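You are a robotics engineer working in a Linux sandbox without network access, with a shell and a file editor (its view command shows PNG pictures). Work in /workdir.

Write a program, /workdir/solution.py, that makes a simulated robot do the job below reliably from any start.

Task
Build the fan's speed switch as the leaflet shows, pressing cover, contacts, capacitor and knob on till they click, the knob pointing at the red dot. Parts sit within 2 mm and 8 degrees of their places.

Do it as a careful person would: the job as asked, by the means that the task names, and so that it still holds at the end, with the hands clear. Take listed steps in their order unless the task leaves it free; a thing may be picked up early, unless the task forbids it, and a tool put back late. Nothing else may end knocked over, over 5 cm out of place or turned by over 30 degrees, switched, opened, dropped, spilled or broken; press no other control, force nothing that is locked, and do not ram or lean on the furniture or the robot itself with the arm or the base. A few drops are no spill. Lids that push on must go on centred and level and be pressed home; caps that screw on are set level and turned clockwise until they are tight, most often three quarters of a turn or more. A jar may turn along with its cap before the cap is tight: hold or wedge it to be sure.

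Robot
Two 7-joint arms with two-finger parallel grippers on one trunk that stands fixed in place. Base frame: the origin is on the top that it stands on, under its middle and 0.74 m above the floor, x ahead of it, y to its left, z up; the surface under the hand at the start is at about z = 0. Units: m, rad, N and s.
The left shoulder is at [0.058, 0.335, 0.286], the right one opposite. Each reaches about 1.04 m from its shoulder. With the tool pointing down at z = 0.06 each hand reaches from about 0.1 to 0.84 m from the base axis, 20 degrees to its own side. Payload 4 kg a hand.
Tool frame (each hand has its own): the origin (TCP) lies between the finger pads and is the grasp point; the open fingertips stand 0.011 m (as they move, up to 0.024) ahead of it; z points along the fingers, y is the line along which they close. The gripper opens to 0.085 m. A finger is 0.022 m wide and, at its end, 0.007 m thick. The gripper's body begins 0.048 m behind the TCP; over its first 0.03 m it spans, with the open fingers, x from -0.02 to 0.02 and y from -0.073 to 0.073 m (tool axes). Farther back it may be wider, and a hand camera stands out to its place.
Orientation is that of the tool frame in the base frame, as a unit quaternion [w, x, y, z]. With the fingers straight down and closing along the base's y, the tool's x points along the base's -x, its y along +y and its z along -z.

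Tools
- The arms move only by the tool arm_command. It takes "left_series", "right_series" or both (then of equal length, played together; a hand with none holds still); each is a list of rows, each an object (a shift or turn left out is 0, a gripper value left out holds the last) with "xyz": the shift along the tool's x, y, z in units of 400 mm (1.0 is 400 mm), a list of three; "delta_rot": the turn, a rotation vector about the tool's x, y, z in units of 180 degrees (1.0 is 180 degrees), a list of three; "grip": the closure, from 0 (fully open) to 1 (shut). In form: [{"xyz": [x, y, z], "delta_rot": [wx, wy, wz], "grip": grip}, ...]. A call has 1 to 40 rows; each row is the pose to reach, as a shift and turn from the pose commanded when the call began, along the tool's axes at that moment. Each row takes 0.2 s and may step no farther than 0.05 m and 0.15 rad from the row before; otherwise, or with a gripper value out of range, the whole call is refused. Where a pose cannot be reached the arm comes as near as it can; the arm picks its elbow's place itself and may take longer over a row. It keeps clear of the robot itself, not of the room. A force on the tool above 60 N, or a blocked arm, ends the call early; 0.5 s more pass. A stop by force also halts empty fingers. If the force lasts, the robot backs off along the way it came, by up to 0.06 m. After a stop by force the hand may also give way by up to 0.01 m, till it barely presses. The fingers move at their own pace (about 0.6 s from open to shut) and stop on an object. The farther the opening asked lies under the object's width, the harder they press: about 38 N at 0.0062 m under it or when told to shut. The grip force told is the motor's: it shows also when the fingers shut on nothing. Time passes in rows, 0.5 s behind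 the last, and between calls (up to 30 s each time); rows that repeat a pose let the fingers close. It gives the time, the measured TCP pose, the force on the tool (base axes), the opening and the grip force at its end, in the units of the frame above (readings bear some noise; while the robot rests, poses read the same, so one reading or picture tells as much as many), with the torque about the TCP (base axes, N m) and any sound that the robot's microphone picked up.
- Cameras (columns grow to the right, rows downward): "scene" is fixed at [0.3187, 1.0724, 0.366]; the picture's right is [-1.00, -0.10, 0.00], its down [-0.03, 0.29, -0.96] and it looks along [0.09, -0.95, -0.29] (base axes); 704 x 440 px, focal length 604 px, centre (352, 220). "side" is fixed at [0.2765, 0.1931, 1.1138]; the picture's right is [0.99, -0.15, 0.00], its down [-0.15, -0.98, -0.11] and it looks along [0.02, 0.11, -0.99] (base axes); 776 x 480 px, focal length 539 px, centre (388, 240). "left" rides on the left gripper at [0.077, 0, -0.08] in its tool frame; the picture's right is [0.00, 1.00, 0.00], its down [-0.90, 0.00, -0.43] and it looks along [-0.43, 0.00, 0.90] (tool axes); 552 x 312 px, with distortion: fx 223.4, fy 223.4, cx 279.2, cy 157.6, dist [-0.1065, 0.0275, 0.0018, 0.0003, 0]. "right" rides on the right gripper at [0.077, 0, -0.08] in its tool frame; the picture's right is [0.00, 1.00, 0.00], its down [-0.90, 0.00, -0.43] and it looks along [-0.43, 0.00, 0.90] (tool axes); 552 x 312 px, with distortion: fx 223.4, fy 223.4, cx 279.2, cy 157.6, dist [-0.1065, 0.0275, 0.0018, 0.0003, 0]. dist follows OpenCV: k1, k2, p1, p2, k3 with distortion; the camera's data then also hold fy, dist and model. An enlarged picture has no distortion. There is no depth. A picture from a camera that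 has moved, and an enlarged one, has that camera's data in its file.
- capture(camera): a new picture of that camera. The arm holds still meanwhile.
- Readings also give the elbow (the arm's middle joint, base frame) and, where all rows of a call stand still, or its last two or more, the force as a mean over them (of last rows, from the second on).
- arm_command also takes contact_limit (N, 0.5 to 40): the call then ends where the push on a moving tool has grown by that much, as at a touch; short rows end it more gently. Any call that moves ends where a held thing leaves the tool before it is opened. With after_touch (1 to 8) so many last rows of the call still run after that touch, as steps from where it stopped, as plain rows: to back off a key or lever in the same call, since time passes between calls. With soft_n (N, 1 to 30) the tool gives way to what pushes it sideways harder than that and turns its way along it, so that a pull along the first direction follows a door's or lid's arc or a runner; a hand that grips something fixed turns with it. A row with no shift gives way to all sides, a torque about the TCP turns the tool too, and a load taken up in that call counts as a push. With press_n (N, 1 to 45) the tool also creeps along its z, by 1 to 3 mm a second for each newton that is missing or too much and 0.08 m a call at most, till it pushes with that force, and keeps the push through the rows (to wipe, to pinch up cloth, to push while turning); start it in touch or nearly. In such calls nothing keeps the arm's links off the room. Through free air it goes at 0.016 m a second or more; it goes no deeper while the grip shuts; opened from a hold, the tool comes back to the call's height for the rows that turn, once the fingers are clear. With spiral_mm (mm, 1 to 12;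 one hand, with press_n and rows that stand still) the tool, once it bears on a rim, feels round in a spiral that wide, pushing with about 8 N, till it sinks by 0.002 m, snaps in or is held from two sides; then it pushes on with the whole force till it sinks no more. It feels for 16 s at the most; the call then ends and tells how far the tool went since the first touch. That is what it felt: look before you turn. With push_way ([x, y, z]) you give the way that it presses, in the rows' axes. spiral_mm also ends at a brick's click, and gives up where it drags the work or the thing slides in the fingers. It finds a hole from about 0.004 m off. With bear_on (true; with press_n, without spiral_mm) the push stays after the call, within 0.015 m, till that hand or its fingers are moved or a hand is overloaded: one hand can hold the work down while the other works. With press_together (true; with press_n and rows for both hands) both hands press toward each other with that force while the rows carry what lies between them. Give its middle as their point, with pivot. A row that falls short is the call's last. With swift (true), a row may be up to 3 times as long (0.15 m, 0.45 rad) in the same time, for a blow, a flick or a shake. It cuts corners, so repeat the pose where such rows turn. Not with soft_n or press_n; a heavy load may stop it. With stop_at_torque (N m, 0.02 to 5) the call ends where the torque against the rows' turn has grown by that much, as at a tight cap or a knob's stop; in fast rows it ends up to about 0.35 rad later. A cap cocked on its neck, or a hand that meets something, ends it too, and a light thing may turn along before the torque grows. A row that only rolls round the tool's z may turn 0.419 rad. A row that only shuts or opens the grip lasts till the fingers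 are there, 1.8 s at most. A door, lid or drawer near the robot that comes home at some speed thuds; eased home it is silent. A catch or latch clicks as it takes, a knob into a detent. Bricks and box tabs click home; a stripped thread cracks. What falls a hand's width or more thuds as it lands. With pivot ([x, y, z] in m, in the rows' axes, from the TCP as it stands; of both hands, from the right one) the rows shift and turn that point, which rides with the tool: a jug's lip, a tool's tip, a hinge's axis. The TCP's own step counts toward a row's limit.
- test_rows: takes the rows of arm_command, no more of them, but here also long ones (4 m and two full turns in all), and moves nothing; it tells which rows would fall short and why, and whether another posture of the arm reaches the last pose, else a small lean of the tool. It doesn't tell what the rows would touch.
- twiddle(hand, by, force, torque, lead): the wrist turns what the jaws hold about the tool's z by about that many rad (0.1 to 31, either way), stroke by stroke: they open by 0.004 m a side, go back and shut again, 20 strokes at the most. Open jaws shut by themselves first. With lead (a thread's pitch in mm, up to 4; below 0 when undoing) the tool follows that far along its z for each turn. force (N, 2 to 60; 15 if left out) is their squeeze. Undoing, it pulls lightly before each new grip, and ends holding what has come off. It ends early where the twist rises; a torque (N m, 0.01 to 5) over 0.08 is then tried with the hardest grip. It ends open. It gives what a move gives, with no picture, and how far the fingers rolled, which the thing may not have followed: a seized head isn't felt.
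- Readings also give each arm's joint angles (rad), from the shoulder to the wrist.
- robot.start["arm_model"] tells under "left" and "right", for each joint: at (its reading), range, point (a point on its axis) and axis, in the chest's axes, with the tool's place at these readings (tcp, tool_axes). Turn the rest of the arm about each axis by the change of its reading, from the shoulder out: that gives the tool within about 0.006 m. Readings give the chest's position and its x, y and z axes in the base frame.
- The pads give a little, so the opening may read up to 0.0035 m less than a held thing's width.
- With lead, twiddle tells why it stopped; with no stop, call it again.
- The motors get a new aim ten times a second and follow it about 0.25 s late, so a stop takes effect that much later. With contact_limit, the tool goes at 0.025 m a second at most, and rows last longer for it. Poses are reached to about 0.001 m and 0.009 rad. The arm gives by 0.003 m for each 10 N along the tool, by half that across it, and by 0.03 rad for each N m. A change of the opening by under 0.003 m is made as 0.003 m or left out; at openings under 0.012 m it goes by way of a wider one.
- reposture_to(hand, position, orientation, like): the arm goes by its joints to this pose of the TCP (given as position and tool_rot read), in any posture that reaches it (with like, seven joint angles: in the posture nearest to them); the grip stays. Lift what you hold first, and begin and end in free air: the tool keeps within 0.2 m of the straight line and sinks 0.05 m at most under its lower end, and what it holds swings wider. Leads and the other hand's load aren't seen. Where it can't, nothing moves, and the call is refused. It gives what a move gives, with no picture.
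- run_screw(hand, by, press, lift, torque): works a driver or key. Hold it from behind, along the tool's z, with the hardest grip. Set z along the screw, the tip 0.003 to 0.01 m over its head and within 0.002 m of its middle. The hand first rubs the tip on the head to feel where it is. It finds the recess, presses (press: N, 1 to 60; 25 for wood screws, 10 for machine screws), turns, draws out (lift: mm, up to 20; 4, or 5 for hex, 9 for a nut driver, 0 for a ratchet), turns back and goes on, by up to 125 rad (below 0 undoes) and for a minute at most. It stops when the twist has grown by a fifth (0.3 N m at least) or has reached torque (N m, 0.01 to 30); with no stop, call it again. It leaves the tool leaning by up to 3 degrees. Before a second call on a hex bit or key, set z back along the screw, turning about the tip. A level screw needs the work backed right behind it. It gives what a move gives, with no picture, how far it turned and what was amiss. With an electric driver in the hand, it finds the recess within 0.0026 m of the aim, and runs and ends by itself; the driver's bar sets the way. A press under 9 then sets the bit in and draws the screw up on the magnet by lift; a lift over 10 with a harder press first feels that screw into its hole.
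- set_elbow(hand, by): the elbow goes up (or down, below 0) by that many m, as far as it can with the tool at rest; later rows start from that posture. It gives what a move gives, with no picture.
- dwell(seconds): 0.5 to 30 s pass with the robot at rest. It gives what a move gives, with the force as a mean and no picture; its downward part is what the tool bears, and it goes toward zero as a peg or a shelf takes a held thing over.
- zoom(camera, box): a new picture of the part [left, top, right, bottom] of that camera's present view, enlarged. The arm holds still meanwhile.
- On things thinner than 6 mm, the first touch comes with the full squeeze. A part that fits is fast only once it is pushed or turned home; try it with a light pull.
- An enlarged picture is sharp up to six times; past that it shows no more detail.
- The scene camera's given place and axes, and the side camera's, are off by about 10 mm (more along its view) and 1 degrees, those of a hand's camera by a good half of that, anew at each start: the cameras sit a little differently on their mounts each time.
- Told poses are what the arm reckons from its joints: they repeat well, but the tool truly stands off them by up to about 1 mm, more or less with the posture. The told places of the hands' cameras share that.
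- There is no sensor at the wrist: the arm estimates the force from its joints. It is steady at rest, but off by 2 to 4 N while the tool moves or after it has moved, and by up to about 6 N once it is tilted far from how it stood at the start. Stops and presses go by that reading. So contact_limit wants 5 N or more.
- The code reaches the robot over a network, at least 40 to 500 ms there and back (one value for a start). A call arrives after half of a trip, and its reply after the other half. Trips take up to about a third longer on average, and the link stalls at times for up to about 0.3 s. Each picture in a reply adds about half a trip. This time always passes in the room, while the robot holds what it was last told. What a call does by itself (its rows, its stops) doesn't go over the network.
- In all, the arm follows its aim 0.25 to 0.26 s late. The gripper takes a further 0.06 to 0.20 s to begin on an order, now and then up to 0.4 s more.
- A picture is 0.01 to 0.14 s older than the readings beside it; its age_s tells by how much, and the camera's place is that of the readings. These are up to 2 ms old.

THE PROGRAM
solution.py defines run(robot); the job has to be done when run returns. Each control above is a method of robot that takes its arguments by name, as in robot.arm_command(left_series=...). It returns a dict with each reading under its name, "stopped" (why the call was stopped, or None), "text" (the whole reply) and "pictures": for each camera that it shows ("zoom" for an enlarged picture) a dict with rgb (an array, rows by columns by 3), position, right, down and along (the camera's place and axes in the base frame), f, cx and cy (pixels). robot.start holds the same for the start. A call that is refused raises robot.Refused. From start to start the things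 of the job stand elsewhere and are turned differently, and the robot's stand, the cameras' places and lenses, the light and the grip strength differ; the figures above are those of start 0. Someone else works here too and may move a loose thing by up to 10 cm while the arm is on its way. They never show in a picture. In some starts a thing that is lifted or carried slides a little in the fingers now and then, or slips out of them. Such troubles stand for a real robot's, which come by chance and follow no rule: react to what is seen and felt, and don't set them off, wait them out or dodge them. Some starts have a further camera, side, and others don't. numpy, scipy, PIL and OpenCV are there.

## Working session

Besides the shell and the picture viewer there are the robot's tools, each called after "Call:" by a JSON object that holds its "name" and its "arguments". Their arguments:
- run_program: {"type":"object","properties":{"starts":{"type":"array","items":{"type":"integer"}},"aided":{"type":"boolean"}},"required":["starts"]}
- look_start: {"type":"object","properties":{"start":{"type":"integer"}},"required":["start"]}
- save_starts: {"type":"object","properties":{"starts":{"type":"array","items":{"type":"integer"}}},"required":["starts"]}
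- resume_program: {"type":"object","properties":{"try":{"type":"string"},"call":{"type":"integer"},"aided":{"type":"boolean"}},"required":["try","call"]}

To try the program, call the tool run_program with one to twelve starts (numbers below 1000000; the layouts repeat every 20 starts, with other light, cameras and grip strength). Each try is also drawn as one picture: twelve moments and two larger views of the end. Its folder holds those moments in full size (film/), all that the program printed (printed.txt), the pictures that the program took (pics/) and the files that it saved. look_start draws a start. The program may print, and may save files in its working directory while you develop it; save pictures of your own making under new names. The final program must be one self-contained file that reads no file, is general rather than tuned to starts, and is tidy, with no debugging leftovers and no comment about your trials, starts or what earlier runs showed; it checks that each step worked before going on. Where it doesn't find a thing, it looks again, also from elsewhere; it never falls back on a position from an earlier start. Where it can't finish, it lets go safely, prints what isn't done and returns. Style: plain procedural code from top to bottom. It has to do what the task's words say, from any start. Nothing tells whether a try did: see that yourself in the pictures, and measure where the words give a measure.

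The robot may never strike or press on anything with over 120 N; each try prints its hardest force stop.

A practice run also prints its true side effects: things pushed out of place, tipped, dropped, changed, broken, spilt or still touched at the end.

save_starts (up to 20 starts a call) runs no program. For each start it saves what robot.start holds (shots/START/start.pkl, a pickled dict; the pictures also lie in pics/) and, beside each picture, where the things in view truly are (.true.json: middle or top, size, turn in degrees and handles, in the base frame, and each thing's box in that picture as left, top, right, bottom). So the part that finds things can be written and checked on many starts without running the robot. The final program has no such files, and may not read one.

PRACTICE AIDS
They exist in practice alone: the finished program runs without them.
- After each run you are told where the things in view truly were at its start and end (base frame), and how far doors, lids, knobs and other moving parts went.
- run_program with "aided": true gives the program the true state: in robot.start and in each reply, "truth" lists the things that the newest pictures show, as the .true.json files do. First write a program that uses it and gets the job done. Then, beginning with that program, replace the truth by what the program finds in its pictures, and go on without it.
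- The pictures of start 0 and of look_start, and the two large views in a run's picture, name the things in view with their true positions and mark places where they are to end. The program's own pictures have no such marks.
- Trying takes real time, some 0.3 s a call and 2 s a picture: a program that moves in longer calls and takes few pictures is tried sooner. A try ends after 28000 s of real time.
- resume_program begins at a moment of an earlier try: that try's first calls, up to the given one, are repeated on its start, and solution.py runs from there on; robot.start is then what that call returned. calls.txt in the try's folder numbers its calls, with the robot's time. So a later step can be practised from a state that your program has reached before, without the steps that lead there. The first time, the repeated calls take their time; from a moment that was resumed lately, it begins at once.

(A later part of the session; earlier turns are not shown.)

Call:
{"name": "run_program", "arguments": {"starts": [0], "aided": true}}

```text
start 0: the program crashed; ended at 18 s after 4 calls; force stops 0; side effects: none; picture: runs/007_start0/film.png
truly, at the start (base frame, m): weighted fan foot middle [0.346, 0.22, 0.025], turned -131.0 degrees; key spring middle [0.536, 0.464, 0.011], turned -118.0 degrees; red switch key middle [0.549, 0.357, 0.017], turned -118.0 degrees; key spring middle [0.515, 0.426, 0.011], turned -118.0 degrees; white switch key middle [0.59, 0.435, 0.017], turned -118.0 degrees; key spring middle [0.494, 0.387, 0.011], turned -118.0 degrees; yellow switch key middle [0.528, 0.319, 0.017], turned -118.0 degrees; key spring middle [0.473, 0.348, 0.011], turned -118.0 degrees; blue switch key middle [0.57, 0.396, 0.017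], turned -118.0 degrees; latch bar middle [0.622, 0.343, 0.012], turned -118.0 degrees; contact block middle [0.211, 0.115, 0.016], turned -135.0 degrees; contact block middle [0.172, 0.076, 0.016], turned -135.0 degrees; contact block middle [0.132, 0.036, 0.016], turned -135.0 degrees; switch cover middle [0.265, -0.018, 0.014], turned -135.0 degrees; capacitor middle [0.243, 0.067, 0.019], turned -135.0 degrees; timer knob middle [0.18, 0.005, 0.013], turned -135.0 degrees
truly, at the end (base frame, m): weighted fan foot middle [0.346, 0.22, 0.025], turned -131.0 degrees; key spring middle [0.536, 0.464, 0.011], turned -118.0 degrees; red switch key middle [0.549, 0.357, 0.017], turned -118.0 degrees; key spring middle [0.515, 0.426, 0.011], turned -118.0 degrees; white switch key middle [0.59, 0.435, 0.017], turned -118.0 degrees; key spring middle [0.494, 0.387, 0.011], turned -118.0 degrees; yellow switch key middle [0.528, 0.319, 0.017], turned -118.0 degrees; key spring middle [0.473, 0.348, 0.011], turned -118.0 degrees; blue switch key middle [0.57, 0.396, 0.017], turned -118.0 degrees; latch bar middle [0.622, 0.343, 0.012], turned -118.0 degrees; contact block middle [0.211, 0.115, 0.016], turned -135.0 degrees; contact block middle [0.172, 0.076, 0.016], turned -135.0 degrees; contact block middle [0.132, 0.036, 0.016], turned -135.0 degrees; switch cover middle [0.265, -0.018, 0.014], turned -135.0 degrees; capacitor middle [0.243, 0.067, 0.019], turned -135.0 degrees; timer knob middle [0.18, 0.005, 0.013], turned -135.0 degrees
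Traceback (most recent call last):
  File "solution.py", line 608, in run
    v=look_at(hand,corners(kind,P),.008); now['tag']=kind+' tray'
  File "solution.py", line 556, in look_at
    k1, k2 = (lens.get('dist') or (0, 0))[:2]
              ^^^^^^^^^^^^^^^^^^^^^^^^^^
ValueError: The truth value of an array with more than one element is ambiguous. Use a.any() or a.all()
```

```bash
cd /workdir; ls; ls src dev runs; wc -l src/*.py dev/*.py; cat src/p10_base.py src/p20_mesh.py src/p30_parts.py
```

```text
dev
pics
runs
shots
solution.py
src
start0
dev:
__pycache__
boot.py
cal0.npy
cal1.npy
fit_finger.py
fit_foot.py
fit_foot2.py
fit_parts.py
footfit.pkl
geo.py
kin_test.py
logm.py
m.png
m2.png
mont.py
ov.py
scenes0.png
scenes1.png
show.py
stage1.py
x_lib0.py
xl.py

runs:
002_start0
003_start15
003_start6
004_start0
005_start0
006_start0
007_start0

src:
p10_base.py
p20_mesh.py
p30_parts.py
p40_fit.py
p45_search.py
p50_arm.py
   73 src/p10_base.py
   49 src/p20_mesh.py
   77 src/p30_parts.py
  135 src/p40_fit.py
   60 src/p45_search.py
  171 src/p50_arm.py
   35 dev/boot.py
   19 dev/fit_finger.py
   13 dev/fit_foot.py
   19 dev/fit_foot2.py
   23 dev/fit_parts.py
   94 dev/geo.py
   23 dev/kin_test.py
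    8 dev/logm.py
   11 dev/mont.py
   15 dev/ov.py
    7 dev/show.py
   86 dev/stage1.py
   36 dev/x_lib0.py
   57 dev/xl.py
 1011 total
"""Builds the fan's speed switch: latch bar, springs, keys, cover, contacts, capacitor, knob.

Parts are found by fitting the edges of simple 3D shapes to the hand cameras' pictures. Each part is
measured again in the fingers, together with the fan foot, before it is set in its place.
Poses are 4x4 matrices in metres; shapes are drawn in millimetres, with the origin under their middle.
"""
import cv2
import numpy as np
from scipy.spatial.transform import Rotation

MM = 0.001
UP = np.array([0.0, 0.0, 1.0])


# ---------------------------------------------------------------- poses

def wrap(angle):
    return (angle + np.pi) % (2 * np.pi) - np.pi


def unit(v):
    return v / np.maximum(np.linalg.norm(v, axis=-1, keepdims=True), 1e-12)


def pose(position=(0, 0, 0), rotation=np.eye(3)):
    T = np.eye(4)
    T[:3, :3], T[:3, 3] = rotation, position
    return T


def turn(vector):
    return Rotation.from_rotvec(vector).as_matrix()


def turn_of(rotation):
    return Rotation.from_matrix(rotation[:3, :3]).as_rotvec()


def upright(x, y, z, yaw):
    return pose((x, y, z), turn((0, 0, yaw)))


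def yaw_of(T):
    return np.arctan2(T[1, 0] - T[0, 1], T[0, 0] + T[1, 1])


def inverse(T):
    return pose(-T[:3, :3].T @ T[:3, 3], T[:3, :3].T)


def apply(T, points):
    return np.asarray(points) @ T[:3, :3].T + T[:3, 3]


def shifted(T, shift):
    return pose(T[:3, 3] + shift, T[:3, :3])


def raised(T, height):
    return shifted(T, height * UP)


def nudged(T, step):
    """T moved by a shift and a turn (six numbers) in its own axes."""
    return T @ pose(step[:3], turn(step[3:]))


def difference(A, B):
    """The six numbers that nudge A onto B."""
    D = inverse(A) @ B
    return np.r_[D[:3, 3], turn_of(D)]


# ---------------------------------------------------------------- shapes

def oblong(width, depth, z, radius=0.0, x=0.0, y=0.0, slope=0.0):
    """A level (or sloping) rectangle, with round corners if a radius is given."""
    points = []
    for corner, (sx, sy) in enumerate(((1, 1), (-1, 1), (-1, -1), (1, -1))):
        for a in np.pi / 2 * (corner + np.linspace(0, 1, 5 if radius else 1)):
            v = sy * (depth / 2 - radius) + radius * np.sin(a)
            points.append((x + sx * (width / 2 - radius) + radius * np.cos(a), y + v, z + slope * v))
    return np.array(points)


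def circle(radius, z, x=0.0, y=0.0, corners=32):
    a = np.arange(corners) * 2 * np.pi / corners
    return np.stack([x + radius * np.cos(a), y + radius * np.sin(a), np.full(corners, z)], 1)


def solid(*rings, sharp=0.6):
    """The closed surface through a stack of rings: its triangles, and its edges with their faces' normals."""
    a = np.array(rings) * MM
    b = np.roll(a, -1, axis=1)
    sides = unit(np.cross(b[1:] - a[:-1], a[1:] - b[:-1]))
    caps = [np.broadcast_to(sign * unit(np.cross(a[i], b[i]).sum(0)), a[:1].shape) for i, sign in ((0, -1), (-1, 1))]
    faces = np.concatenate([caps[0], sides, caps[1]])
    edges = np.concatenate([np.stack([a, b], 2), np.stack([a[:-1], a[1:]], 2)]).reshape(-1, 2, 3)
    normals = np.concatenate([np.stack([faces[:-1], faces[1:]], 2),
                              np.stack([sides, np.roll(sides, 1, axis=1)], 2)]).reshape(-1, 2, 3)
    hubs = np.broadcast_to(a.mean(1, keepdims=True), a.shape)
    triangles = np.concatenate([np.stack([a[:-1], b[:-1], b[1:]], 2), np.stack([a[:-1], b[1:], a[1:]], 2),
                                np.stack([hubs[:1], b[:1], a[:1]], 2), np.stack([hubs[-1:], a[-1:], b[-1:]], 2)])
    creases = 0.6 * ((normals[:, 0] * normals[:, 1]).sum(1) < np.cos(sharp))
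    return {'triangles': triangles.reshape(-1, 3, 3), 'edges': edges, 'normals': normals, 'creases': creases}


def box(width, depth, bottom, top, x=0.0, y=0.0):
    return solid(oblong(width, depth, bottom, x=x, y=y), oblong(width, depth, top, x=x, y=y))


def marking(outline):
    """An outline drawn on a face that looks up."""
    a = np.array(outline) * MM
    return {'triangles': np.zeros((0, 3, 3)), 'edges': np.stack([a, np.roll(a, -1, axis=0)], 1),
            'normals': np.tile(UP, (len(a), 2, 1)), 'creases': np.ones(len(a))}


def joined(*pieces):
    return {key: np.concatenate([piece[key] for piece in pieces]) for key in pieces[0]}


def socket(width, depth, x, y, height, wall, lead):
    rims = ((wall, 0), (wall, height), (lead, height), (0, height - 1.25), (0, 0))
    return solid(*[oblong(width + 2 * out, depth + 2 * out, DECK + z, x=x, y=y) for out, z in rims])


def foot_fittings():
    """What stands on the fan foot: posts, latch channel, sockets, the knob's shaft and its dial."""
    posts = [solid(oblong(4, 8, DECK, x=x, y=POST_Y), oblong(4, 8, POST_TOP - 1.4, x=x, y=POST_Y),
                   oblong(1.2, 5.2, POST_TOP, x=x, y=POST_Y)) for x in POST_X]
    contacts = [socket(12.5, 14.5, x, 11, 7, 2.3, 1.3) for x in POST_X[1:]]
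    shaft = solid(*[circle(r, z, *DIAL, corners=16) for r, z in ((3, DECK), (3, 35.7), (1.8, 36.9))])
    ticks = [marking(oblong(4.5, 0.9, DECK, x=23) @ turn((0, 0, k * np.pi / 6)).T + (*DIAL, 0)) for k in range(12)]
    return joined(*posts, socket(104.6, 10.6, 0, -21, 4, 2.1, 2.1), *contacts, socket(38.6, 20.6, -56, 49, 8, 2.5, 1.3),
                  shaft, *ticks)


def key_shape(dots):
    body = solid(oblong(16, 25, 3, 4.4), oblong(15.1, 24.4, 23.1, 4.6), oblong(14.6, 23.9, 24.1, 4.3),
                 oblong(13.1, 22.4, 24.85, 3.6), oblong(11.1, 20.4, 25.1, 2.8), sharp=0.7)
    marks = [circle(1.85, 25.1, y=5.3 * (i - (dots - 1) / 2), corners=16) for i in range(dots)]
    marks = marks or [circle(3.6, 25.1, corners=16), circle(2.55, 25.1, corners=16)]
    return joined(solid(oblong(20, 29, 0, 3), oblong(20, 29, 3, 3)), body, *map(marking, marks))


def finger_reach(opening):
    """How far the fingertips stand ahead of the TCP."""
    return np.sqrt(0.0575 ** 2 - (opening / 2 - 0.0055) ** 2) - 0.033


def finger_shape(opening, grown=0.0):
    tip, gap = finger_reach(opening) / MM, opening / MM / 2
    pieces = []
    for side in (-1, 1):
        pad = ((22, 37.3), (22, 4), (19.6, 1.2), (14, 0))
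        pieces.append(solid(*[oblong(w + 2 * grown, 6.6 + 2 * grown, tip - z + grown, y=side * (gap + 3.3))
                              for w, z in pad]))
        back = ((14, 22, 70), (14, 12, 32), (12, 7.2, 26), (12, 7.1, 8.4), (12, 4.9, 4.8))
        pieces.append(solid(*[oblong(w + 2 * grown, t + 2 * grown, tip - z + grown, y=side * (gap + 6.6 + t / 2))
                              for w, t, z in back]))
    return joined(*pieces)


DECK, POST_TOP, POST_X, POST_Y, DIAL = 24.0, 50.0, (-39, -13, 13, 39), -45.0, (58.0, 51.0)
TRAY_FLOOR = 4.2 * MM
FITTINGS = foot_fittings()

# size: of the part; across: the axis along which it is gripped, and width: its width there;
# tip: height of the fingertips over its underside; period: the turn after which it looks the same.
KINDS = {
    'latch bar': dict(size=(104, 10, 16), across=1, width=2.4, tip=6.0, period=np.pi, shape=joined(
        box(104, 10, 0, 2), box(104, 2.3, 2, 10.2), *[box(13, 2.3, 10.2, 15.9, x=x) for x in POST_X])),
    'spring': dict(size=(12, 12, 13), across=1, width=12, tip=4.0, period=0, shape=solid(
        circle(6.05, 0.8), circle(6.05, 12), circle(5, 12), circle(5, 0.8))),
    'cover': dict(size=(120, 57, 20), across=1, width=57, tip=9.5, period=2 * np.pi, shape=joined(
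        solid(oblong(120, 57, 0, 4), oblong(120, 57, 19.8, 4)),
        *[marking(oblong(17.2, 26.2, 19.8, 4, x=x, y=-8)) for x in POST_X])),
    'contact': dict(size=(12, 14, 24), across=0, width=12, tip=10.0, period=np.pi, shape=joined(
        box(12, 14, 0, 15.6), box(7, 0.9, 15.6, 23.5, y=3.5), box(7, 0.9, 15.6, 23.5, y=-3.5))),
    'capacitor': dict(size=(38, 20, 29), across=1, width=20, tip=13.0, period=np.pi, shape=box(38.1, 20.1, 0, 27.8)),
    'knob': dict(size=(32, 32, 19), across=1, width=31.5, tip=5.0, period=2 * np.pi, shape=joined(
        solid(circle(15.7, 0), circle(15.6, 17.2), circle(14.05, 18.7), sharp=0.5),
        marking(oblong(2.7, 12, 18.7, y=-7)))),
}
KEYS = ('red key', 'white key', 'yellow key', 'blue key')
KINDS.update({name: dict(size=(20, 29, 25), across=1, width=25, tip=10.0, period=np.pi, shape=key_shape(dots))
              for dots, name in enumerate(KEYS)})

# The leaflet's steps: the part, its place on the foot, the height at which it first meets its guide,
# and whether it has to click.
STEPS = ([('latch bar', (0, -21, DECK), DECK + 4, False)]
         + [('spring', (x, POST_Y, DECK), POST_TOP, False) for x in POST_X]
         + [(name, (x, POST_Y, DECK + 13), POST_TOP, False) for name, x in zip(KEYS, POST_X)]
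         + [('cover', (0, -37, DECK), DECK + 38, True)]
         + [('contact', (x, 11, DECK), DECK + 7, True) for x in POST_X[1:]]
         + [('capacitor', (-56, 49, DECK), DECK + 8, True), ('knob', (*DIAL, DECK), 37.0, True)])
```

```bash
cd /workdir; cat src/p40_fit.py src/p45_search.py
```

```text
# ---------------------------------------------------------------- fitting shapes to pictures

def view_of(picture, camera):
    """A picture without distortion, prepared for edge finding, seen from the pose camera."""
    rgb = picture['rgb']
    f, centre = picture['f'], np.array([picture['cx'], picture['cy']]) - 0.5
    if picture.get('dist') is not None:
        K = np.array([[f, 0, centre[0]], [0, picture.get('fy', f), centre[1]], [0, 0, 1]])
        square = np.array([[f, 0, centre[0]], [0, f, centre[1]], [0, 0, 1]])
        rgb = cv2.undistort(rgb, K, np.array(picture['dist'], float), None, square)
    tones = cv2.GaussianBlur(rgb.astype(np.float32), (0, 0), 0.7)
    return {'rgb': rgb, 'tones': tones, 'f': f, 'centre': centre, 'camera': camera,
            'size': np.array(rgb.shape[1::-1])}


def project(view, points):
    """Pixels and depths of points given in the base frame."""
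    q = apply(inverse(view['camera']), points)
    depth = np.maximum(q[..., 2], 1e-3)
    return view['centre'] + view['f'] * q[..., :2] / depth[..., None], depth


def on_plane(view, pixels, z):
    """Where the rays through these pixels meet the level z."""
    xy = (np.asarray(pixels, float) - view['centre']) / view['f']
    rays = np.concatenate([xy, np.ones_like(xy[..., :1])], -1) @ view['camera'][:3, :3].T
    origin = view['camera'][:3, 3]
    return origin + rays * ((z - origin[2]) / np.minimum(rays[..., 2:], -1e-6))


def in_picture(view, pixels, margin=3):
    return ((pixels >= margin) & (pixels <= view['size'] - 1 - margin)).all(-1)


def hidden(view, points, things):
    """Which points lie behind one of the things, each a shape with its pose."""
    pixels, depth = project(view, points)
    covered = np.zeros(len(points), bool)
    if not len(points):
        return covered
    spots = np.c_[pixels, np.ones(len(pixels))].T
    for shape, T in things:
        corners, depths = project(view, apply(T, shape['triangles']))
        u, v = corners[:, 1] - corners[:, 0], corners[:, 2] - corners[:, 0]
        keep = ((u[:, 0] * v[:, 1] - u[:, 1] * v[:, 0] < -0.05) & (depths.min(1) > 0.01)
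                & (corners.max(1) > pixels.min(0)).all(1) & (corners.min(1) < pixels.max(0)).all(1))
        if keep.any():
            frames = np.concatenate([corners[keep], np.ones((keep.sum(), 3, 1))], 2).transpose(0, 2, 1)
            shares = np.linalg.inv(frames) @ spots
            nearness = (shares / depths[keep][:, :, None]).sum(1)
            covered |= ((shares.min(1) > -1e-6) & (nearness * (depth - 0.4 * MM) > 1)).any(0)
    return covered


def edge_points(view, shape, T, others=(), count=400):
    """Points along the shape's visible edges, in its own frame: place, direction and weight."""
    eye = apply(inverse(T), view['camera'][:3, 3])
    edges = shape['edges']
    facing = ((eye - edges.mean(1))[:, None] * shape['normals']).sum(2) > 0
    weights = np.where(facing[:, 0] != facing[:, 1], 1.0, shape['creases'] * facing[:, 0])
    ends = project(view, apply(T, edges))[0]
    keep = (weights > 0) & (ends.max(1) > 0).all(1) & (ends.min(1) < view['size']).all(1)
    index = np.flatnonzero(keep)
    lengths = np.minimum(np.linalg.norm(ends[index, 1] - ends[index, 0], axis=1), view['size'][0])
    reach = np.r_[0, np.cumsum(lengths)]
    spacing = max(reach[-1] / count, 2.0)
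    stations = np.arange(spacing / 2, reach[-1], spacing)
    which = np.searchsorted(reach, stations) - 1
    share, index = (stations - reach[which]) / lengths[which], index[which]
    along = edges[index, 1] - edges[index, 0]
    points = edges[index, 0] + share[:, None] * along
    world = apply(T, points)
    seen = in_picture(view, project(view, world)[0]) & ~hidden(view, world, [(shape, T), *others])
    return {'at': points[seen], 'along': unit(along[seen]), 'weight': weights[index[seen]],
            'edge': index[seen], 'share': share[seen]}


def image_edges(view, points, T):
    """Pixels of the edge points, and the unit normals of the edges there."""
    pixels = project(view, apply(T, points['at']))[0]
    along = unit(project(view, apply(T, points['at'] + 1e-4 * points['along']))[0] - pixels)
    return pixels, np.stack([-along[:, 1], along[:, 0]], 1)


def match_edges(view, pixels, normals, reach):
    """For each point, the offset in pixels to the best edge across it, and that edge's strength (0 to 1)."""
    steps = np.arange(-np.ceil(reach) - 2, np.ceil(reach) + 2.1, 0.5)
    tangents = np.stack([normals[:, 1], -normals[:, 0]], 1)
    line = pixels[:, None] + steps[None, :, None] * normals[:, None]
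    profile = 0
    for side in (-1.5, 0, 1.5):
        spots = (line + side * tangents[:, None]).astype(np.float32)
        profile = profile + cv2.remap(view['tones'], spots, None, cv2.INTER_LINEAR, None, cv2.BORDER_REPLICATE) / 3
    slope = np.linalg.norm(profile[:, 2:] - profile[:, :-2], axis=2)
    before, here, after = slope[:, :-2], slope[:, 1:-1], slope[:, 2:]
    offsets = steps[2:-2] + 0.25 * (before - after) / np.minimum(before - 2 * here + after, -1e-9)
    contrast = here / (profile[:, 2:-2].mean(2) + 40)
    strength = np.where((here >= before) & (here > after), contrast ** 2 / (contrast ** 2 + 0.05 ** 2), 0)
    liking = strength * contrast ** 0.25 * np.exp(-0.5 * (np.clip(offsets, -99, 99) / (0.6 * reach)) ** 2)
    best = np.arange(len(pixels)), liking.argmax(1)
    return np.clip(offsets[best], -reach - 2, reach + 2), strength[best]


def edge_rates(view, points, T, normals):
    """How far each edge point moves across its edge, in pixels, for each of the six nudges of T."""
    M = inverse(view['camera']) @ T
    q = apply(M, points['at'])
    across = np.c_[normals, -(normals * q[:, :2]).sum(1) / q[:, 2]] * (view['f'] / q[:, 2:]) @ M[:3, :3]
    return np.c_[across, np.cross(points['at'], across)]


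def refine(view, shape, T, prior, spread, others=(), reaches=(6, 4, 3, 2, 2, 1.5, 1.5), count=500):
    """Fits T to the picture's edges, held to the pose prior by the six spreads. Gives the pose and its quality."""
    firmness = np.diag(1 / np.square(spread))
    quality = 0.0
    for i, reach in enumerate(reaches):
        if i % 3 == 0:
            points = edge_points(view, shape, T, others, count)
            if len(points['at']) < 12:
                return T, 0.0
        pixels, normals = image_edges(view, points, T)
        offsets, strength = match_edges(view, pixels, normals, reach)
        rates = edge_rates(view, points, T, normals)
        error, step = difference(prior, T), np.zeros(6)
        for _ in range(4):
            misfit = (offsets - rates @ step) / (0.5 * reach)
            weights = points['weight'] * strength / (1 + misfit ** 2) ** 2 * 60 / len(offsets)
            weighted = rates.T * weights
            step = np.linalg.solve(weighted @ rates + firmness, weighted @ offsets - firmness @ error)
        T = nudged(T, step)
        agree = strength * np.exp(-0.5 * ((offsets - rates @ step) / 1.2) ** 2)
        quality = float((points['weight'] * agree).sum() / points['weight'].sum())
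    return T, quality


def edge_field(view, cell):
    """The picture's edges on a grid of cell pixels: strength as length, twice the direction as angle."""
    small = cv2.resize(view['tones'], None, fx=1 / cell, fy=1 / cell, interpolation=cv2.INTER_AREA)
    gx, gy = cv2.Sobel(small, -1, 1, 0, scale=0.125), cv2.Sobel(small, -1, 0, 1, scale=0.125)
    xx, xy, yy = (gx * gx).sum(2), (gx * gy).sum(2), (gy * gy).sum(2)
    contrast = np.sqrt(xx + yy) / (small.mean(2) + 40)
    field = np.dstack([xx - yy, 2 * xy]) * (contrast / (contrast + 0.08) / (xx + yy + 1e-6))[..., None]
    field = np.pad(cv2.GaussianBlur(field, (0, 0), 0.5), ((1, 1), (1, 1), (0, 0)))
    return np.ascontiguousarray(field, np.float32).view(np.complex64)[..., 0]


def search(view, shape, guesses, shifts, step, others=(), best=4, count=200):
    """Tries each guessed pose at each shift (spaced by step). Gives the best distinct poses with their scores."""
    depth = project(view, guesses[0][:3, 3] + shifts.mean(0))[1]
    cell = max(1.0, 0.8 * step * view['f'] / depth)
    field = edge_field(view, cell)
    back = inverse(view['camera'])
    moves = (shifts @ back[:3, :3].T).astype(np.float32)
    scores = np.zeros((len(guesses), len(shifts)))
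    for i, T in enumerate(guesses):
        points = edge_points(view, shape, T, others, count)
        if len(points['at']) < 12:
            continue
        normals = image_edges(view, points, T)[1]
        wanted = (points['weight'] * (normals[:, 0] - 1j * normals[:, 1]) ** 2).astype(np.complex64)
        q = apply(back @ T, points['at']).astype(np.float32)
        scale = np.float32(view['f'] / cell) / (q[:, 2] + moves[:, 2:])
        u, v = [np.clip((q[:, k] + moves[:, k:k + 1]) * scale + np.float32((view['centre'][k] + 0.5) / cell + 1),
                        0, field.shape[1 - k] - 1).astype(np.int32) for k in (0, 1)]
        scores[i] = (field[v, u] @ wanted).real / points['weight'].sum()
    corners = shape['edges'][::max(1, len(shape['edges']) // 20), 0]
    found = []
    for flat in np.argsort(-scores, axis=None)[:3000]:
        i, k = divmod(flat, len(shifts))
        T = shifted(guesses[i], shifts[k])
        spots = apply(T, corners)
        if all(np.linalg.norm(spots - other, axis=1).max() > 2.5 * step for _, _, other in found):
            found.append((scores[i, k], T, spots))
            if len(found) == best:
                break
    return [(score, T) for score, T, _ in found]


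def grid(first, second, step):
    """Shifts over the rectangle that two vectors and their opposites span."""
    a, b = [np.linspace(-1, 1, 2 * int(np.ceil(np.linalg.norm(v) / step)) + 1) for v in (first, second)]
    return (a[:, None, None] * np.array(first) + b[:, None] * np.array(second)).reshape(-1, 3)


def locate(view, shape, guesses, shifts, step, spread, others=()):
    """The pose that fits the picture best among the guesses and shifts, and its quality."""
    best = guesses[0], 0.0
    for _, T in search(view, shape, guesses, shifts, step, others):
        first = np.clip(1.3 * step * view['f'] / project(view, T[:3, 3])[1], 3, 12)
        fit = refine(view, shape, T, T, spread, others, np.geomspace(first, 1.5, 6))
        if fit[1] > best[1]:
            best = fit
    return best
```

```bash
cd /workdir; cat src/p50_arm.py dev/stage1.py; cat dev/show.py
```

```text
# ---------------------------------------------------------------- the arms

HANDS = ('left', 'right')
UPPER_ARM, FOREARM, WRIST_TO_TCP, SHOULDER_HEIGHT = 0.4208, 0.3143, 0.3095, 0.286
FULL_OPENING = 0.085
CAMERA_MOUNT = pose((0.077, 0, -0.0802), turn((0, -0.4448, 0)) @ turn((0, 0, np.pi / 2)))
CLEAR_HEIGHT = 0.075

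now = {}


class Trouble(Exception):
    """Something that keeps the present attempt from going on."""


def begin(robot):
    now.clear()
    now.update(robot=robot, reading=robot.start, placed=[], loose=[], clicked=False, aim={}, settled={}, mount={},
               base={hand: np.array(robot.start['arm_model'][hand]['point'][0][:2]) for hand in HANDS})
    for hand in HANDS:
        now['aim'][hand], now['settled'][hand] = tool_pose(hand), 1


def tool_pose(hand):
    w, x, y, z = now['reading'][hand + '_tool_rot']
    return pose(now['reading'][hand + '_position'], Rotation.from_quat([x, y, z, w]).as_matrix())


def opening(hand):
    return now['reading'][hand + '_opening']


def pointing_down(position, heading):
    """The tool straight down, with its camera looking toward the heading."""
    return pose(position, turn((0, 0, heading)) @ np.diag([-1.0, 1.0, -1.0]))


def heading_of(T):
    return np.arctan2(-T[0, 1], T[1, 1])


def bearing(hand, position):
    """Distance and direction of a place from the arm's base."""
    x, y = np.asarray(position)[:2] - now['base'][hand]
    return np.hypot(x, y), np.arctan2(y, x)


def wrist_roll(hand, T):
    return wrap(heading_of(T) - bearing(hand, T[:3, 3])[1] - np.pi)


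def elbow_up(hand, T):
    """The joint angles that hold the tool at T with the elbow straight up."""
    wrist = T[:3, 3] - WRIST_TO_TCP * T[:3, 2]
    out, direction = bearing(hand, wrist)
    rise = wrist[2] - SHOULDER_HEIGHT
    elbow = np.arccos(np.clip((out ** 2 + rise ** 2 - UPPER_ARM ** 2 - FOREARM ** 2) / (2 * UPPER_ARM * FOREARM), -1, 1))
    shoulder = np.arctan2(out, rise) - np.arctan2(FOREARM * np.sin(elbow), UPPER_ARM + FOREARM * np.cos(elbow))
    sign = -1 if hand == 'left' else 1
    return [sign * direction, shoulder, 0.0, elbow, 0.0, np.pi - shoulder - elbow, sign * wrist_roll(hand, T)]


def send(hand, poses, gap=None, touching=False, **options):
    """Plays the poses as rows, with the fingers at gap. Tells why the call stopped, if it did."""
    rows = []
    for T in poses:
        step = difference(now['aim'][hand], T)
        rows.append({'xyz': (step[:3] / 0.4).tolist(), 'delta_rot': (step[3:] / np.pi).tolist()})
        if gap is not None:
            rows[-1]['grip'] = float(np.clip(1 - gap / FULL_OPENING, 0, 1))
    now['reading'] = reading = now['robot'].arm_command(**{hand + '_series': rows}, **options)
    now['clicked'] |= 'click' in reading['text'].lower()
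    error = difference(poses[-1], tool_pose(hand))
    if reading['stopped'] or 'press_n' in options:
        now['aim'][hand], now['settled'][hand] = tool_pose(hand), 0
    elif touching:
        now['aim'][hand] = poses[-1]
    else:
        # The commanded pose isn't told, and the joints move in small steps: average it from the readings.
        strayed = np.linalg.norm(error[:3]) > 2.5 * MM or np.linalg.norm(error[3:]) > 0.02
        now['settled'][hand] = 1 if strayed else min(now['settled'][hand] + 1, 10)
        now['aim'][hand] = nudged(poses[-1], error / now['settled'][hand])
    return reading['stopped']


def line(start, goal, pace=0.03):
    step = difference(start, goal)
    count = int(max(np.linalg.norm(step[:3]) / pace, np.linalg.norm(step[3:]) / 0.12)) + 1
    return [nudged(start, step * (i + 1) / count) for i in range(count)]


def slide(hand, goal, pace=0.03, **options):
    """A short straight move."""
    return send(hand, line(now['aim'][hand], goal, pace) + [goal], **options)


def set_fingers(hand, gap, touching=False):
    send(hand, [now['aim'][hand]] * 3, gap=gap, touching=touching)


def swing(hand, start, goal):
    """The way between two poses that keeps off the arm's base and within the wrist's range of roll."""
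    rolls = [wrist_roll(hand, T) for T in (start, goal)]
    leans = [turn_of(pointing_down((0, 0, 0), heading_of(T)).T @ T) for T in (start, goal)]
    least = min(0.27, *[bearing(hand, T[:3, 3])[0] for T in (start, goal)])
    for count in range(1, 200):
        poses = [start]
        for share in np.arange(1, count + 1) / count:
            position = (1 - share) * start[:3, 3] + share * goal[:3, 3]
            out, direction = bearing(hand, position)
            position[:2] += max(0.0, least - out) * np.array([np.cos(direction), np.sin(direction)])
            heading = (1 - share) * rolls[0] + share * rolls[1] + direction + np.pi
            poses.append(pointing_down(position, heading) @ pose(rotation=turn((1 - share) * leans[0] + share * leans[1])))
        steps = np.array([difference(A, B) for A, B in zip(poses, poses[1:])])
        if np.linalg.norm(steps[:, :3], axis=1).max() < 0.035 and np.linalg.norm(steps[:, 3:], axis=1).max() < 0.14:
            break
    return poses[1:]


def travel(hand, goal, below=0.025, gap=None):
    """Goes up, across and down to the goal. Below tells how far the hand or its load reaches under the TCP."""
    start = now['aim'][hand]
    over = [raised(T, max(0.0, CLEAR_HEIGHT + below - T[2, 3])) for T in (start, goal)]
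    poses = (line(start, over[0], 0.02) if over[0][2, 3] > start[2, 3] else []) + swing(hand, *over)
    poses += ([over[1]] + line(over[1], goal, 0.02) if over[1][2, 3] > goal[2, 3] else []) + [goal]
    for part in np.array_split(np.array(poses), len(poses) // 21 + 1):
        if send(hand, list(part), gap=gap):
            raise Trouble('a move was stopped: %s' % now['reading']['stopped'])
    if np.linalg.norm(difference(goal, tool_pose(hand))[:3]) > 4 * MM:
        raise Trouble('the %s arm does not reach its goal' % hand)


def reposture(hand, goal):
    x, y, z, w = Rotation.from_matrix(goal[:3, :3]).as_quat().tolist()
    now['reading'] = now['robot'].reposture_to(hand=hand, position=goal[:3, 3].tolist(), orientation=[w, x, y, z],
                                               like=[float(q) for q in elbow_up(hand, goal)])
    now['aim'][hand], now['settled'][hand] = tool_pose(hand), 1


# ---------------------------------------------------------------- the cameras

def told_pose(picture):
    axes = np.stack([picture['right'], picture['down'], picture['along']], 1)
    return pose(picture['position'], Rotation.from_matrix(axes).as_matrix())


def hand_view(hand, picture):
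    """A hand camera's picture, with the camera's corrected pose, the tool's pose and the fingers in it."""
    tool = told_pose(picture) @ inverse(CAMERA_MOUNT)
    view = view_of(picture, tool @ now['mount'].get(hand, CAMERA_MOUNT))
    view.update(tool=tool, fingers=(finger_shape(opening(hand), 0.4), tool))
    return view


def look_at(hand, points, margin):
    """An enlarged picture from the hand's camera that shows the points with a margin round them."""
    lens = now['robot'].start['pictures'][hand]
    size = np.array(lens['rgb'].shape[1::-1])
    q = apply(inverse(tool_pose(hand) @ now['mount'].get(hand, CAMERA_MOUNT)), points)
    xy = q[:, :2] / q[:, 2:]
    r2 = np.minimum((xy ** 2).sum(1, keepdims=True), 2)
    k1, k2 = (lens.get('dist') or (0, 0))[:2]
    pixels = lens['f'] * xy * (1 + k1 * r2 + k2 * r2 ** 2) + (lens['cx'], lens['cy'])
    pad = lens['f'] * margin / q[:, 2].mean()
    low, high = np.clip(pixels.min(0) - pad, 0, size), np.clip(pixels.max(0) + pad, 0, size)
    half = size / 2 * np.clip(((high - low) / size).max(), 1 / 6, 0.98)
    middle = np.clip((low + high) / 2, half, size - half)
    box_pixels = np.r_[middle - half, middle + half].round().astype(int).tolist()
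    return hand_view(hand, now['robot'].zoom(camera=hand, box=box_pixels)['pictures']['zoom'])


import pickle
LOG=[]
def log(*a):
    with open('trace.txt','a') as f: print(*a,file=f)
np.set_printoptions(suppress=True,linewidth=200)
_send=send
def send(hand,poses,gap=None,touching=False,**o):
    s=_send(hand,poses,gap,touching,**o); r=now['reading']
    log('  send',len(poses),gap,o,'goal',np.round(poses[-1][:3,3]*1e3,1),'err',np.round((tool_pose(hand)[:3,3]-poses[-1][:3,3])*1e3,1),'F',r[hand+'_ft_force'],'open',r[hand+'_opening'],r[hand+'_finger_force'],s,[l for l in r['text'].split('\n') if not l.startswith(('left','right','chest','time'))],'t',r['time'])
    return s
_locate=locate
def locate(view,shape,guesses,shifts,step,spread,others=()):
    T,q=_locate(view,shape,guesses,shifts,step,spread,others)
    LOG.append(dict(view={k:v for k,v in view.items() if k!='tones'},shape=shape,T=T,q=q,others=list(others),tag=now.get('tag',''),guess=guesses[len(guesses)//2]))
    log('  locate#%d'%(len(LOG)-1),now.get('tag'),'q %.2f'%q,'d',np.round(difference(guesses[len(guesses)//2],T)*1e3,1))
    return T,q
def corners(kind,T):
    w,d,h=KINDS[kind]['size']; return apply(T,np.array([(x*w/2,y*d/2,z*h) for x in(-1,1) for y in(-1,1) for z in(0,1)])*MM)
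def placed(): return [(KINDS[k]['shape'],now['foot']@P) for k,P in now['placed']]
def sight_foot(hand,around,margin,others=(),span=2e-3):
    v=look_at(hand,around,margin); T=now['foot']; now['tag']='foot'
    T,q=locate(v,FITTINGS,[T],grid((span,0,0),(0,span,0),.5e-3),.5e-3,(2e-3,2e-3,1e-3,3e-3,3e-3,.01),[v['fingers'],*placed(),*others])
    return T,q
def run(robot):
    begin(robot); hand='left'
    now['mount'][hand]=nudged(CAMERA_MOUNT,np.load('/workdir/dev/cal1.npy'))
    now['foot']=upright(.3463,.219,0,-2.2787); fy=yaw_of(now['foot'])
    try:
        done=list(PRE)
        for i in done: now['placed'].append((STEPS[i][0],pose(np.array(STEPS[i][1])*MM)))
        if not done: reposture(hand,pointing_down((.4,.3,.2),fy+np.pi))
        for i,(kind,place,entry,click) in enumerate(STEPS):
            if i in done: continue
            K=KINDS[kind]; log('=====',i,kind)
            travel(hand,now['aim'][hand])
            tr=robot.capture(camera='side')['truth']
            t=[t for t in tr if kind.split()[0] in t['name'] and t['foot_top_z'][0]<.01][0]
            P=upright(*t['centre'][:2],TRAY_FLOOR,np.radians(t['yaw'])); w=K['width']*MM
            off=np.pi if K['across']==1 else -np.pi/2
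            def grasp(P): return pointing_down(P[:3,3]+UP*(K['tip']*MM+finger_reach(w)),yaw_of(P)+off)
            gap=min(w+.012,.085)
            travel(hand,raised(grasp(P),.05),gap=gap)
            v=look_at(hand,corners(kind,P),.008); now['tag']=kind+' tray'
            P,q=locate(v,K['shape'],[P],grid((3e-3,0,0),(0,3e-3,0),.5e-3),.5e-3,(3e-3,3e-3,.3e-3,1e-3,1e-3,.03 if K['period'] else 1e-4),[v['fingers']])
            if q<.3:
                log('moved?'); tr=robot.capture(camera='side')['truth']
                t=[t for t in tr if kind.split()[0] in t['name'] and t['foot_top_z'][0]<.01][0]; P=upright(*t['centre'][:2],TRAY_FLOOR,np.radians(t['yaw']))
                travel(hand,raised(grasp(P),.05),gap=gap); v=look_at(hand,corners(kind,P),.008)
                P,q=locate(v,K['shape'],[P],grid((3e-3,0,0),(0,3e-3,0),.5e-3),.5e-3,(3e-3,3e-3,.3e-3,1e-3,1e-3,.03 if K['period'] else 1e-4),[v['fingers']])
            P=upright(*P[:2,3],TRAY_FLOOR,yaw_of(P)); G=grasp(P)
            slide(hand,raised(G,.025)); slide(hand,G,pace=.005,contact_limit=10)
            v=look_at(hand,corners(kind,P),.005); now['tag']=kind+' between'
            P2,q=locate(v,K['shape'],[P],grid((2e-3,0,0),(0,2e-3,0),.5e-3),.5e-3,(3e-3,3e-3,.3e-3,1e-3,1e-3,.03 if K['period'] else 1e-4),[v['fingers']])
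            set_fingers(hand,0,True)
            H=inverse(v['tool'])@P2; H0=inverse(G)@P; H0[0,3],H0[2,3]=H[0,3],H[2,3]; H=H0
            goal=now['foot']@pose(np.array(place)*MM); lift=(entry-place[2])*MM
            hover=raised(goal,lift+.005)@inverse(H)
            travel(hand,hover,below=H[2,3])
            for k in range(2):
                v=look_at(hand,corners(kind,tool_pose(hand)@H),.004); now['tag']=kind+' held'
                T=v['tool']@H; sp=np.abs(H[:3,:3].T)@[1e-3,.3e-3,.5e-3]; sr=np.abs(H[:3,:3].T)@[3e-3,.01,3e-3 if kind!='knob' else .03]
                T,q=locate(v,K['shape'],[T],grid(v['tool'][:3,0]*1.5e-3,v['tool'][:3,2]*.5e-3,.5e-3),.5e-3,np.r_[sp,sr],[v['fingers']])
                H=inverse(v['tool'])@T; log('   H',np.round(difference(inverse(H0),inverse(H))*1e3,2))
                F,q=sight_foot(hand,np.r_[apply(now['foot'],[[0,0,.024]]),[goal[:3,3]]],.035,[(K['shape'],T)])
                now['foot']=upright(*F[:3,3],yaw_of(F)); goal=now['foot']@pose(np.array(place)*MM)
                log('   lateral now',np.round(difference(goal,T)*1e3,2))
                if k==0: slide(hand,raised(goal,lift+.002)@inverse(H))
            now['clicked']=False
            end=raised(goal,-.001)@inverse(H)
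            slide(hand,raised(goal,lift+.0015)@inverse(H))
            slide(hand,end,pace=.002,contact_limit=10,touching=True)
            log('   height',np.round(difference(goal,tool_pose(hand)@H)*1e3,1))
            if click:
                for f in (20,30,40):
                    if now['clicked']: break
                    send(hand,[now['aim'][hand]]*6,press_n=f)
                    log('   height',np.round(difference(goal,tool_pose(hand)@H)*1e3,1),now['clicked'])
            v=look_at(hand,corners(kind,goal),.008); now['tag']=kind+' in'; LOG.append(dict(view={k:x for k,x in v.items() if k!='tones'},shape=K['shape'],T=v['tool']@H,q=0,others=[v['fingers']],tag='in',guess=goal))
            set_fingers(hand,w+(.003 if kind=='contact' else .006),True)
            slide(hand,raised(now['aim'][hand],.045),pace=.01)
            tr=robot.capture(camera='side')['truth']; log('   TRUTH',[(t['name'],t['centre'],t['foot_top_z'],t['yaw'],t['tilt']) for t in tr if (kind.split()[0] in t['name'] and t['foot_top_z'][0]>.01) or 'foot' in t['name']],'goal',np.round(goal[:3,3],4))
            v=look_at(hand,corners(kind,goal),.008); now['tag']=kind+' placed'
            T,q=locate(v,K['shape'],[goal],grid((1e-3,0,0),(0,0,2e-3),.5e-3),.5e-3,(1e-3,1e-3,2e-3,1e-2,1e-2,.03),[v['fingers'],*placed(),(FITTINGS,now['foot'])])
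            now['placed'].append((kind,pose(np.array(place)*MM)))
    finally:
        pickle.dump(LOG,open('log.pkl','wb'))
import sys,pickle,glob; sys.path.insert(0,'/workdir/dev')
from geo import *
run=sys.argv[1]; L=pickle.load(open(glob.glob(f'/workdir/runs/{run}*/log.pkl')[0],'rb')); cols=int(sys.argv[2]); k=float(sys.argv[3]); idx=eval(sys.argv[4]); ims=[]
for i in idx:
    l=L[i]; im=draw(l['view'],l['shape'],l['T'],l['others'],k=k) if l.get('shape') is not None and len(sys.argv)<6 else cv2.resize(l['view']['rgb'][...,::-1],None,fx=k,fy=k)
    cv2.putText(im,f"{i} {l['tag']} {l['q']:.2f}",(3,12),0,0.45,(255,0,255),1); ims.append(im)
tile(ims,cols)
```

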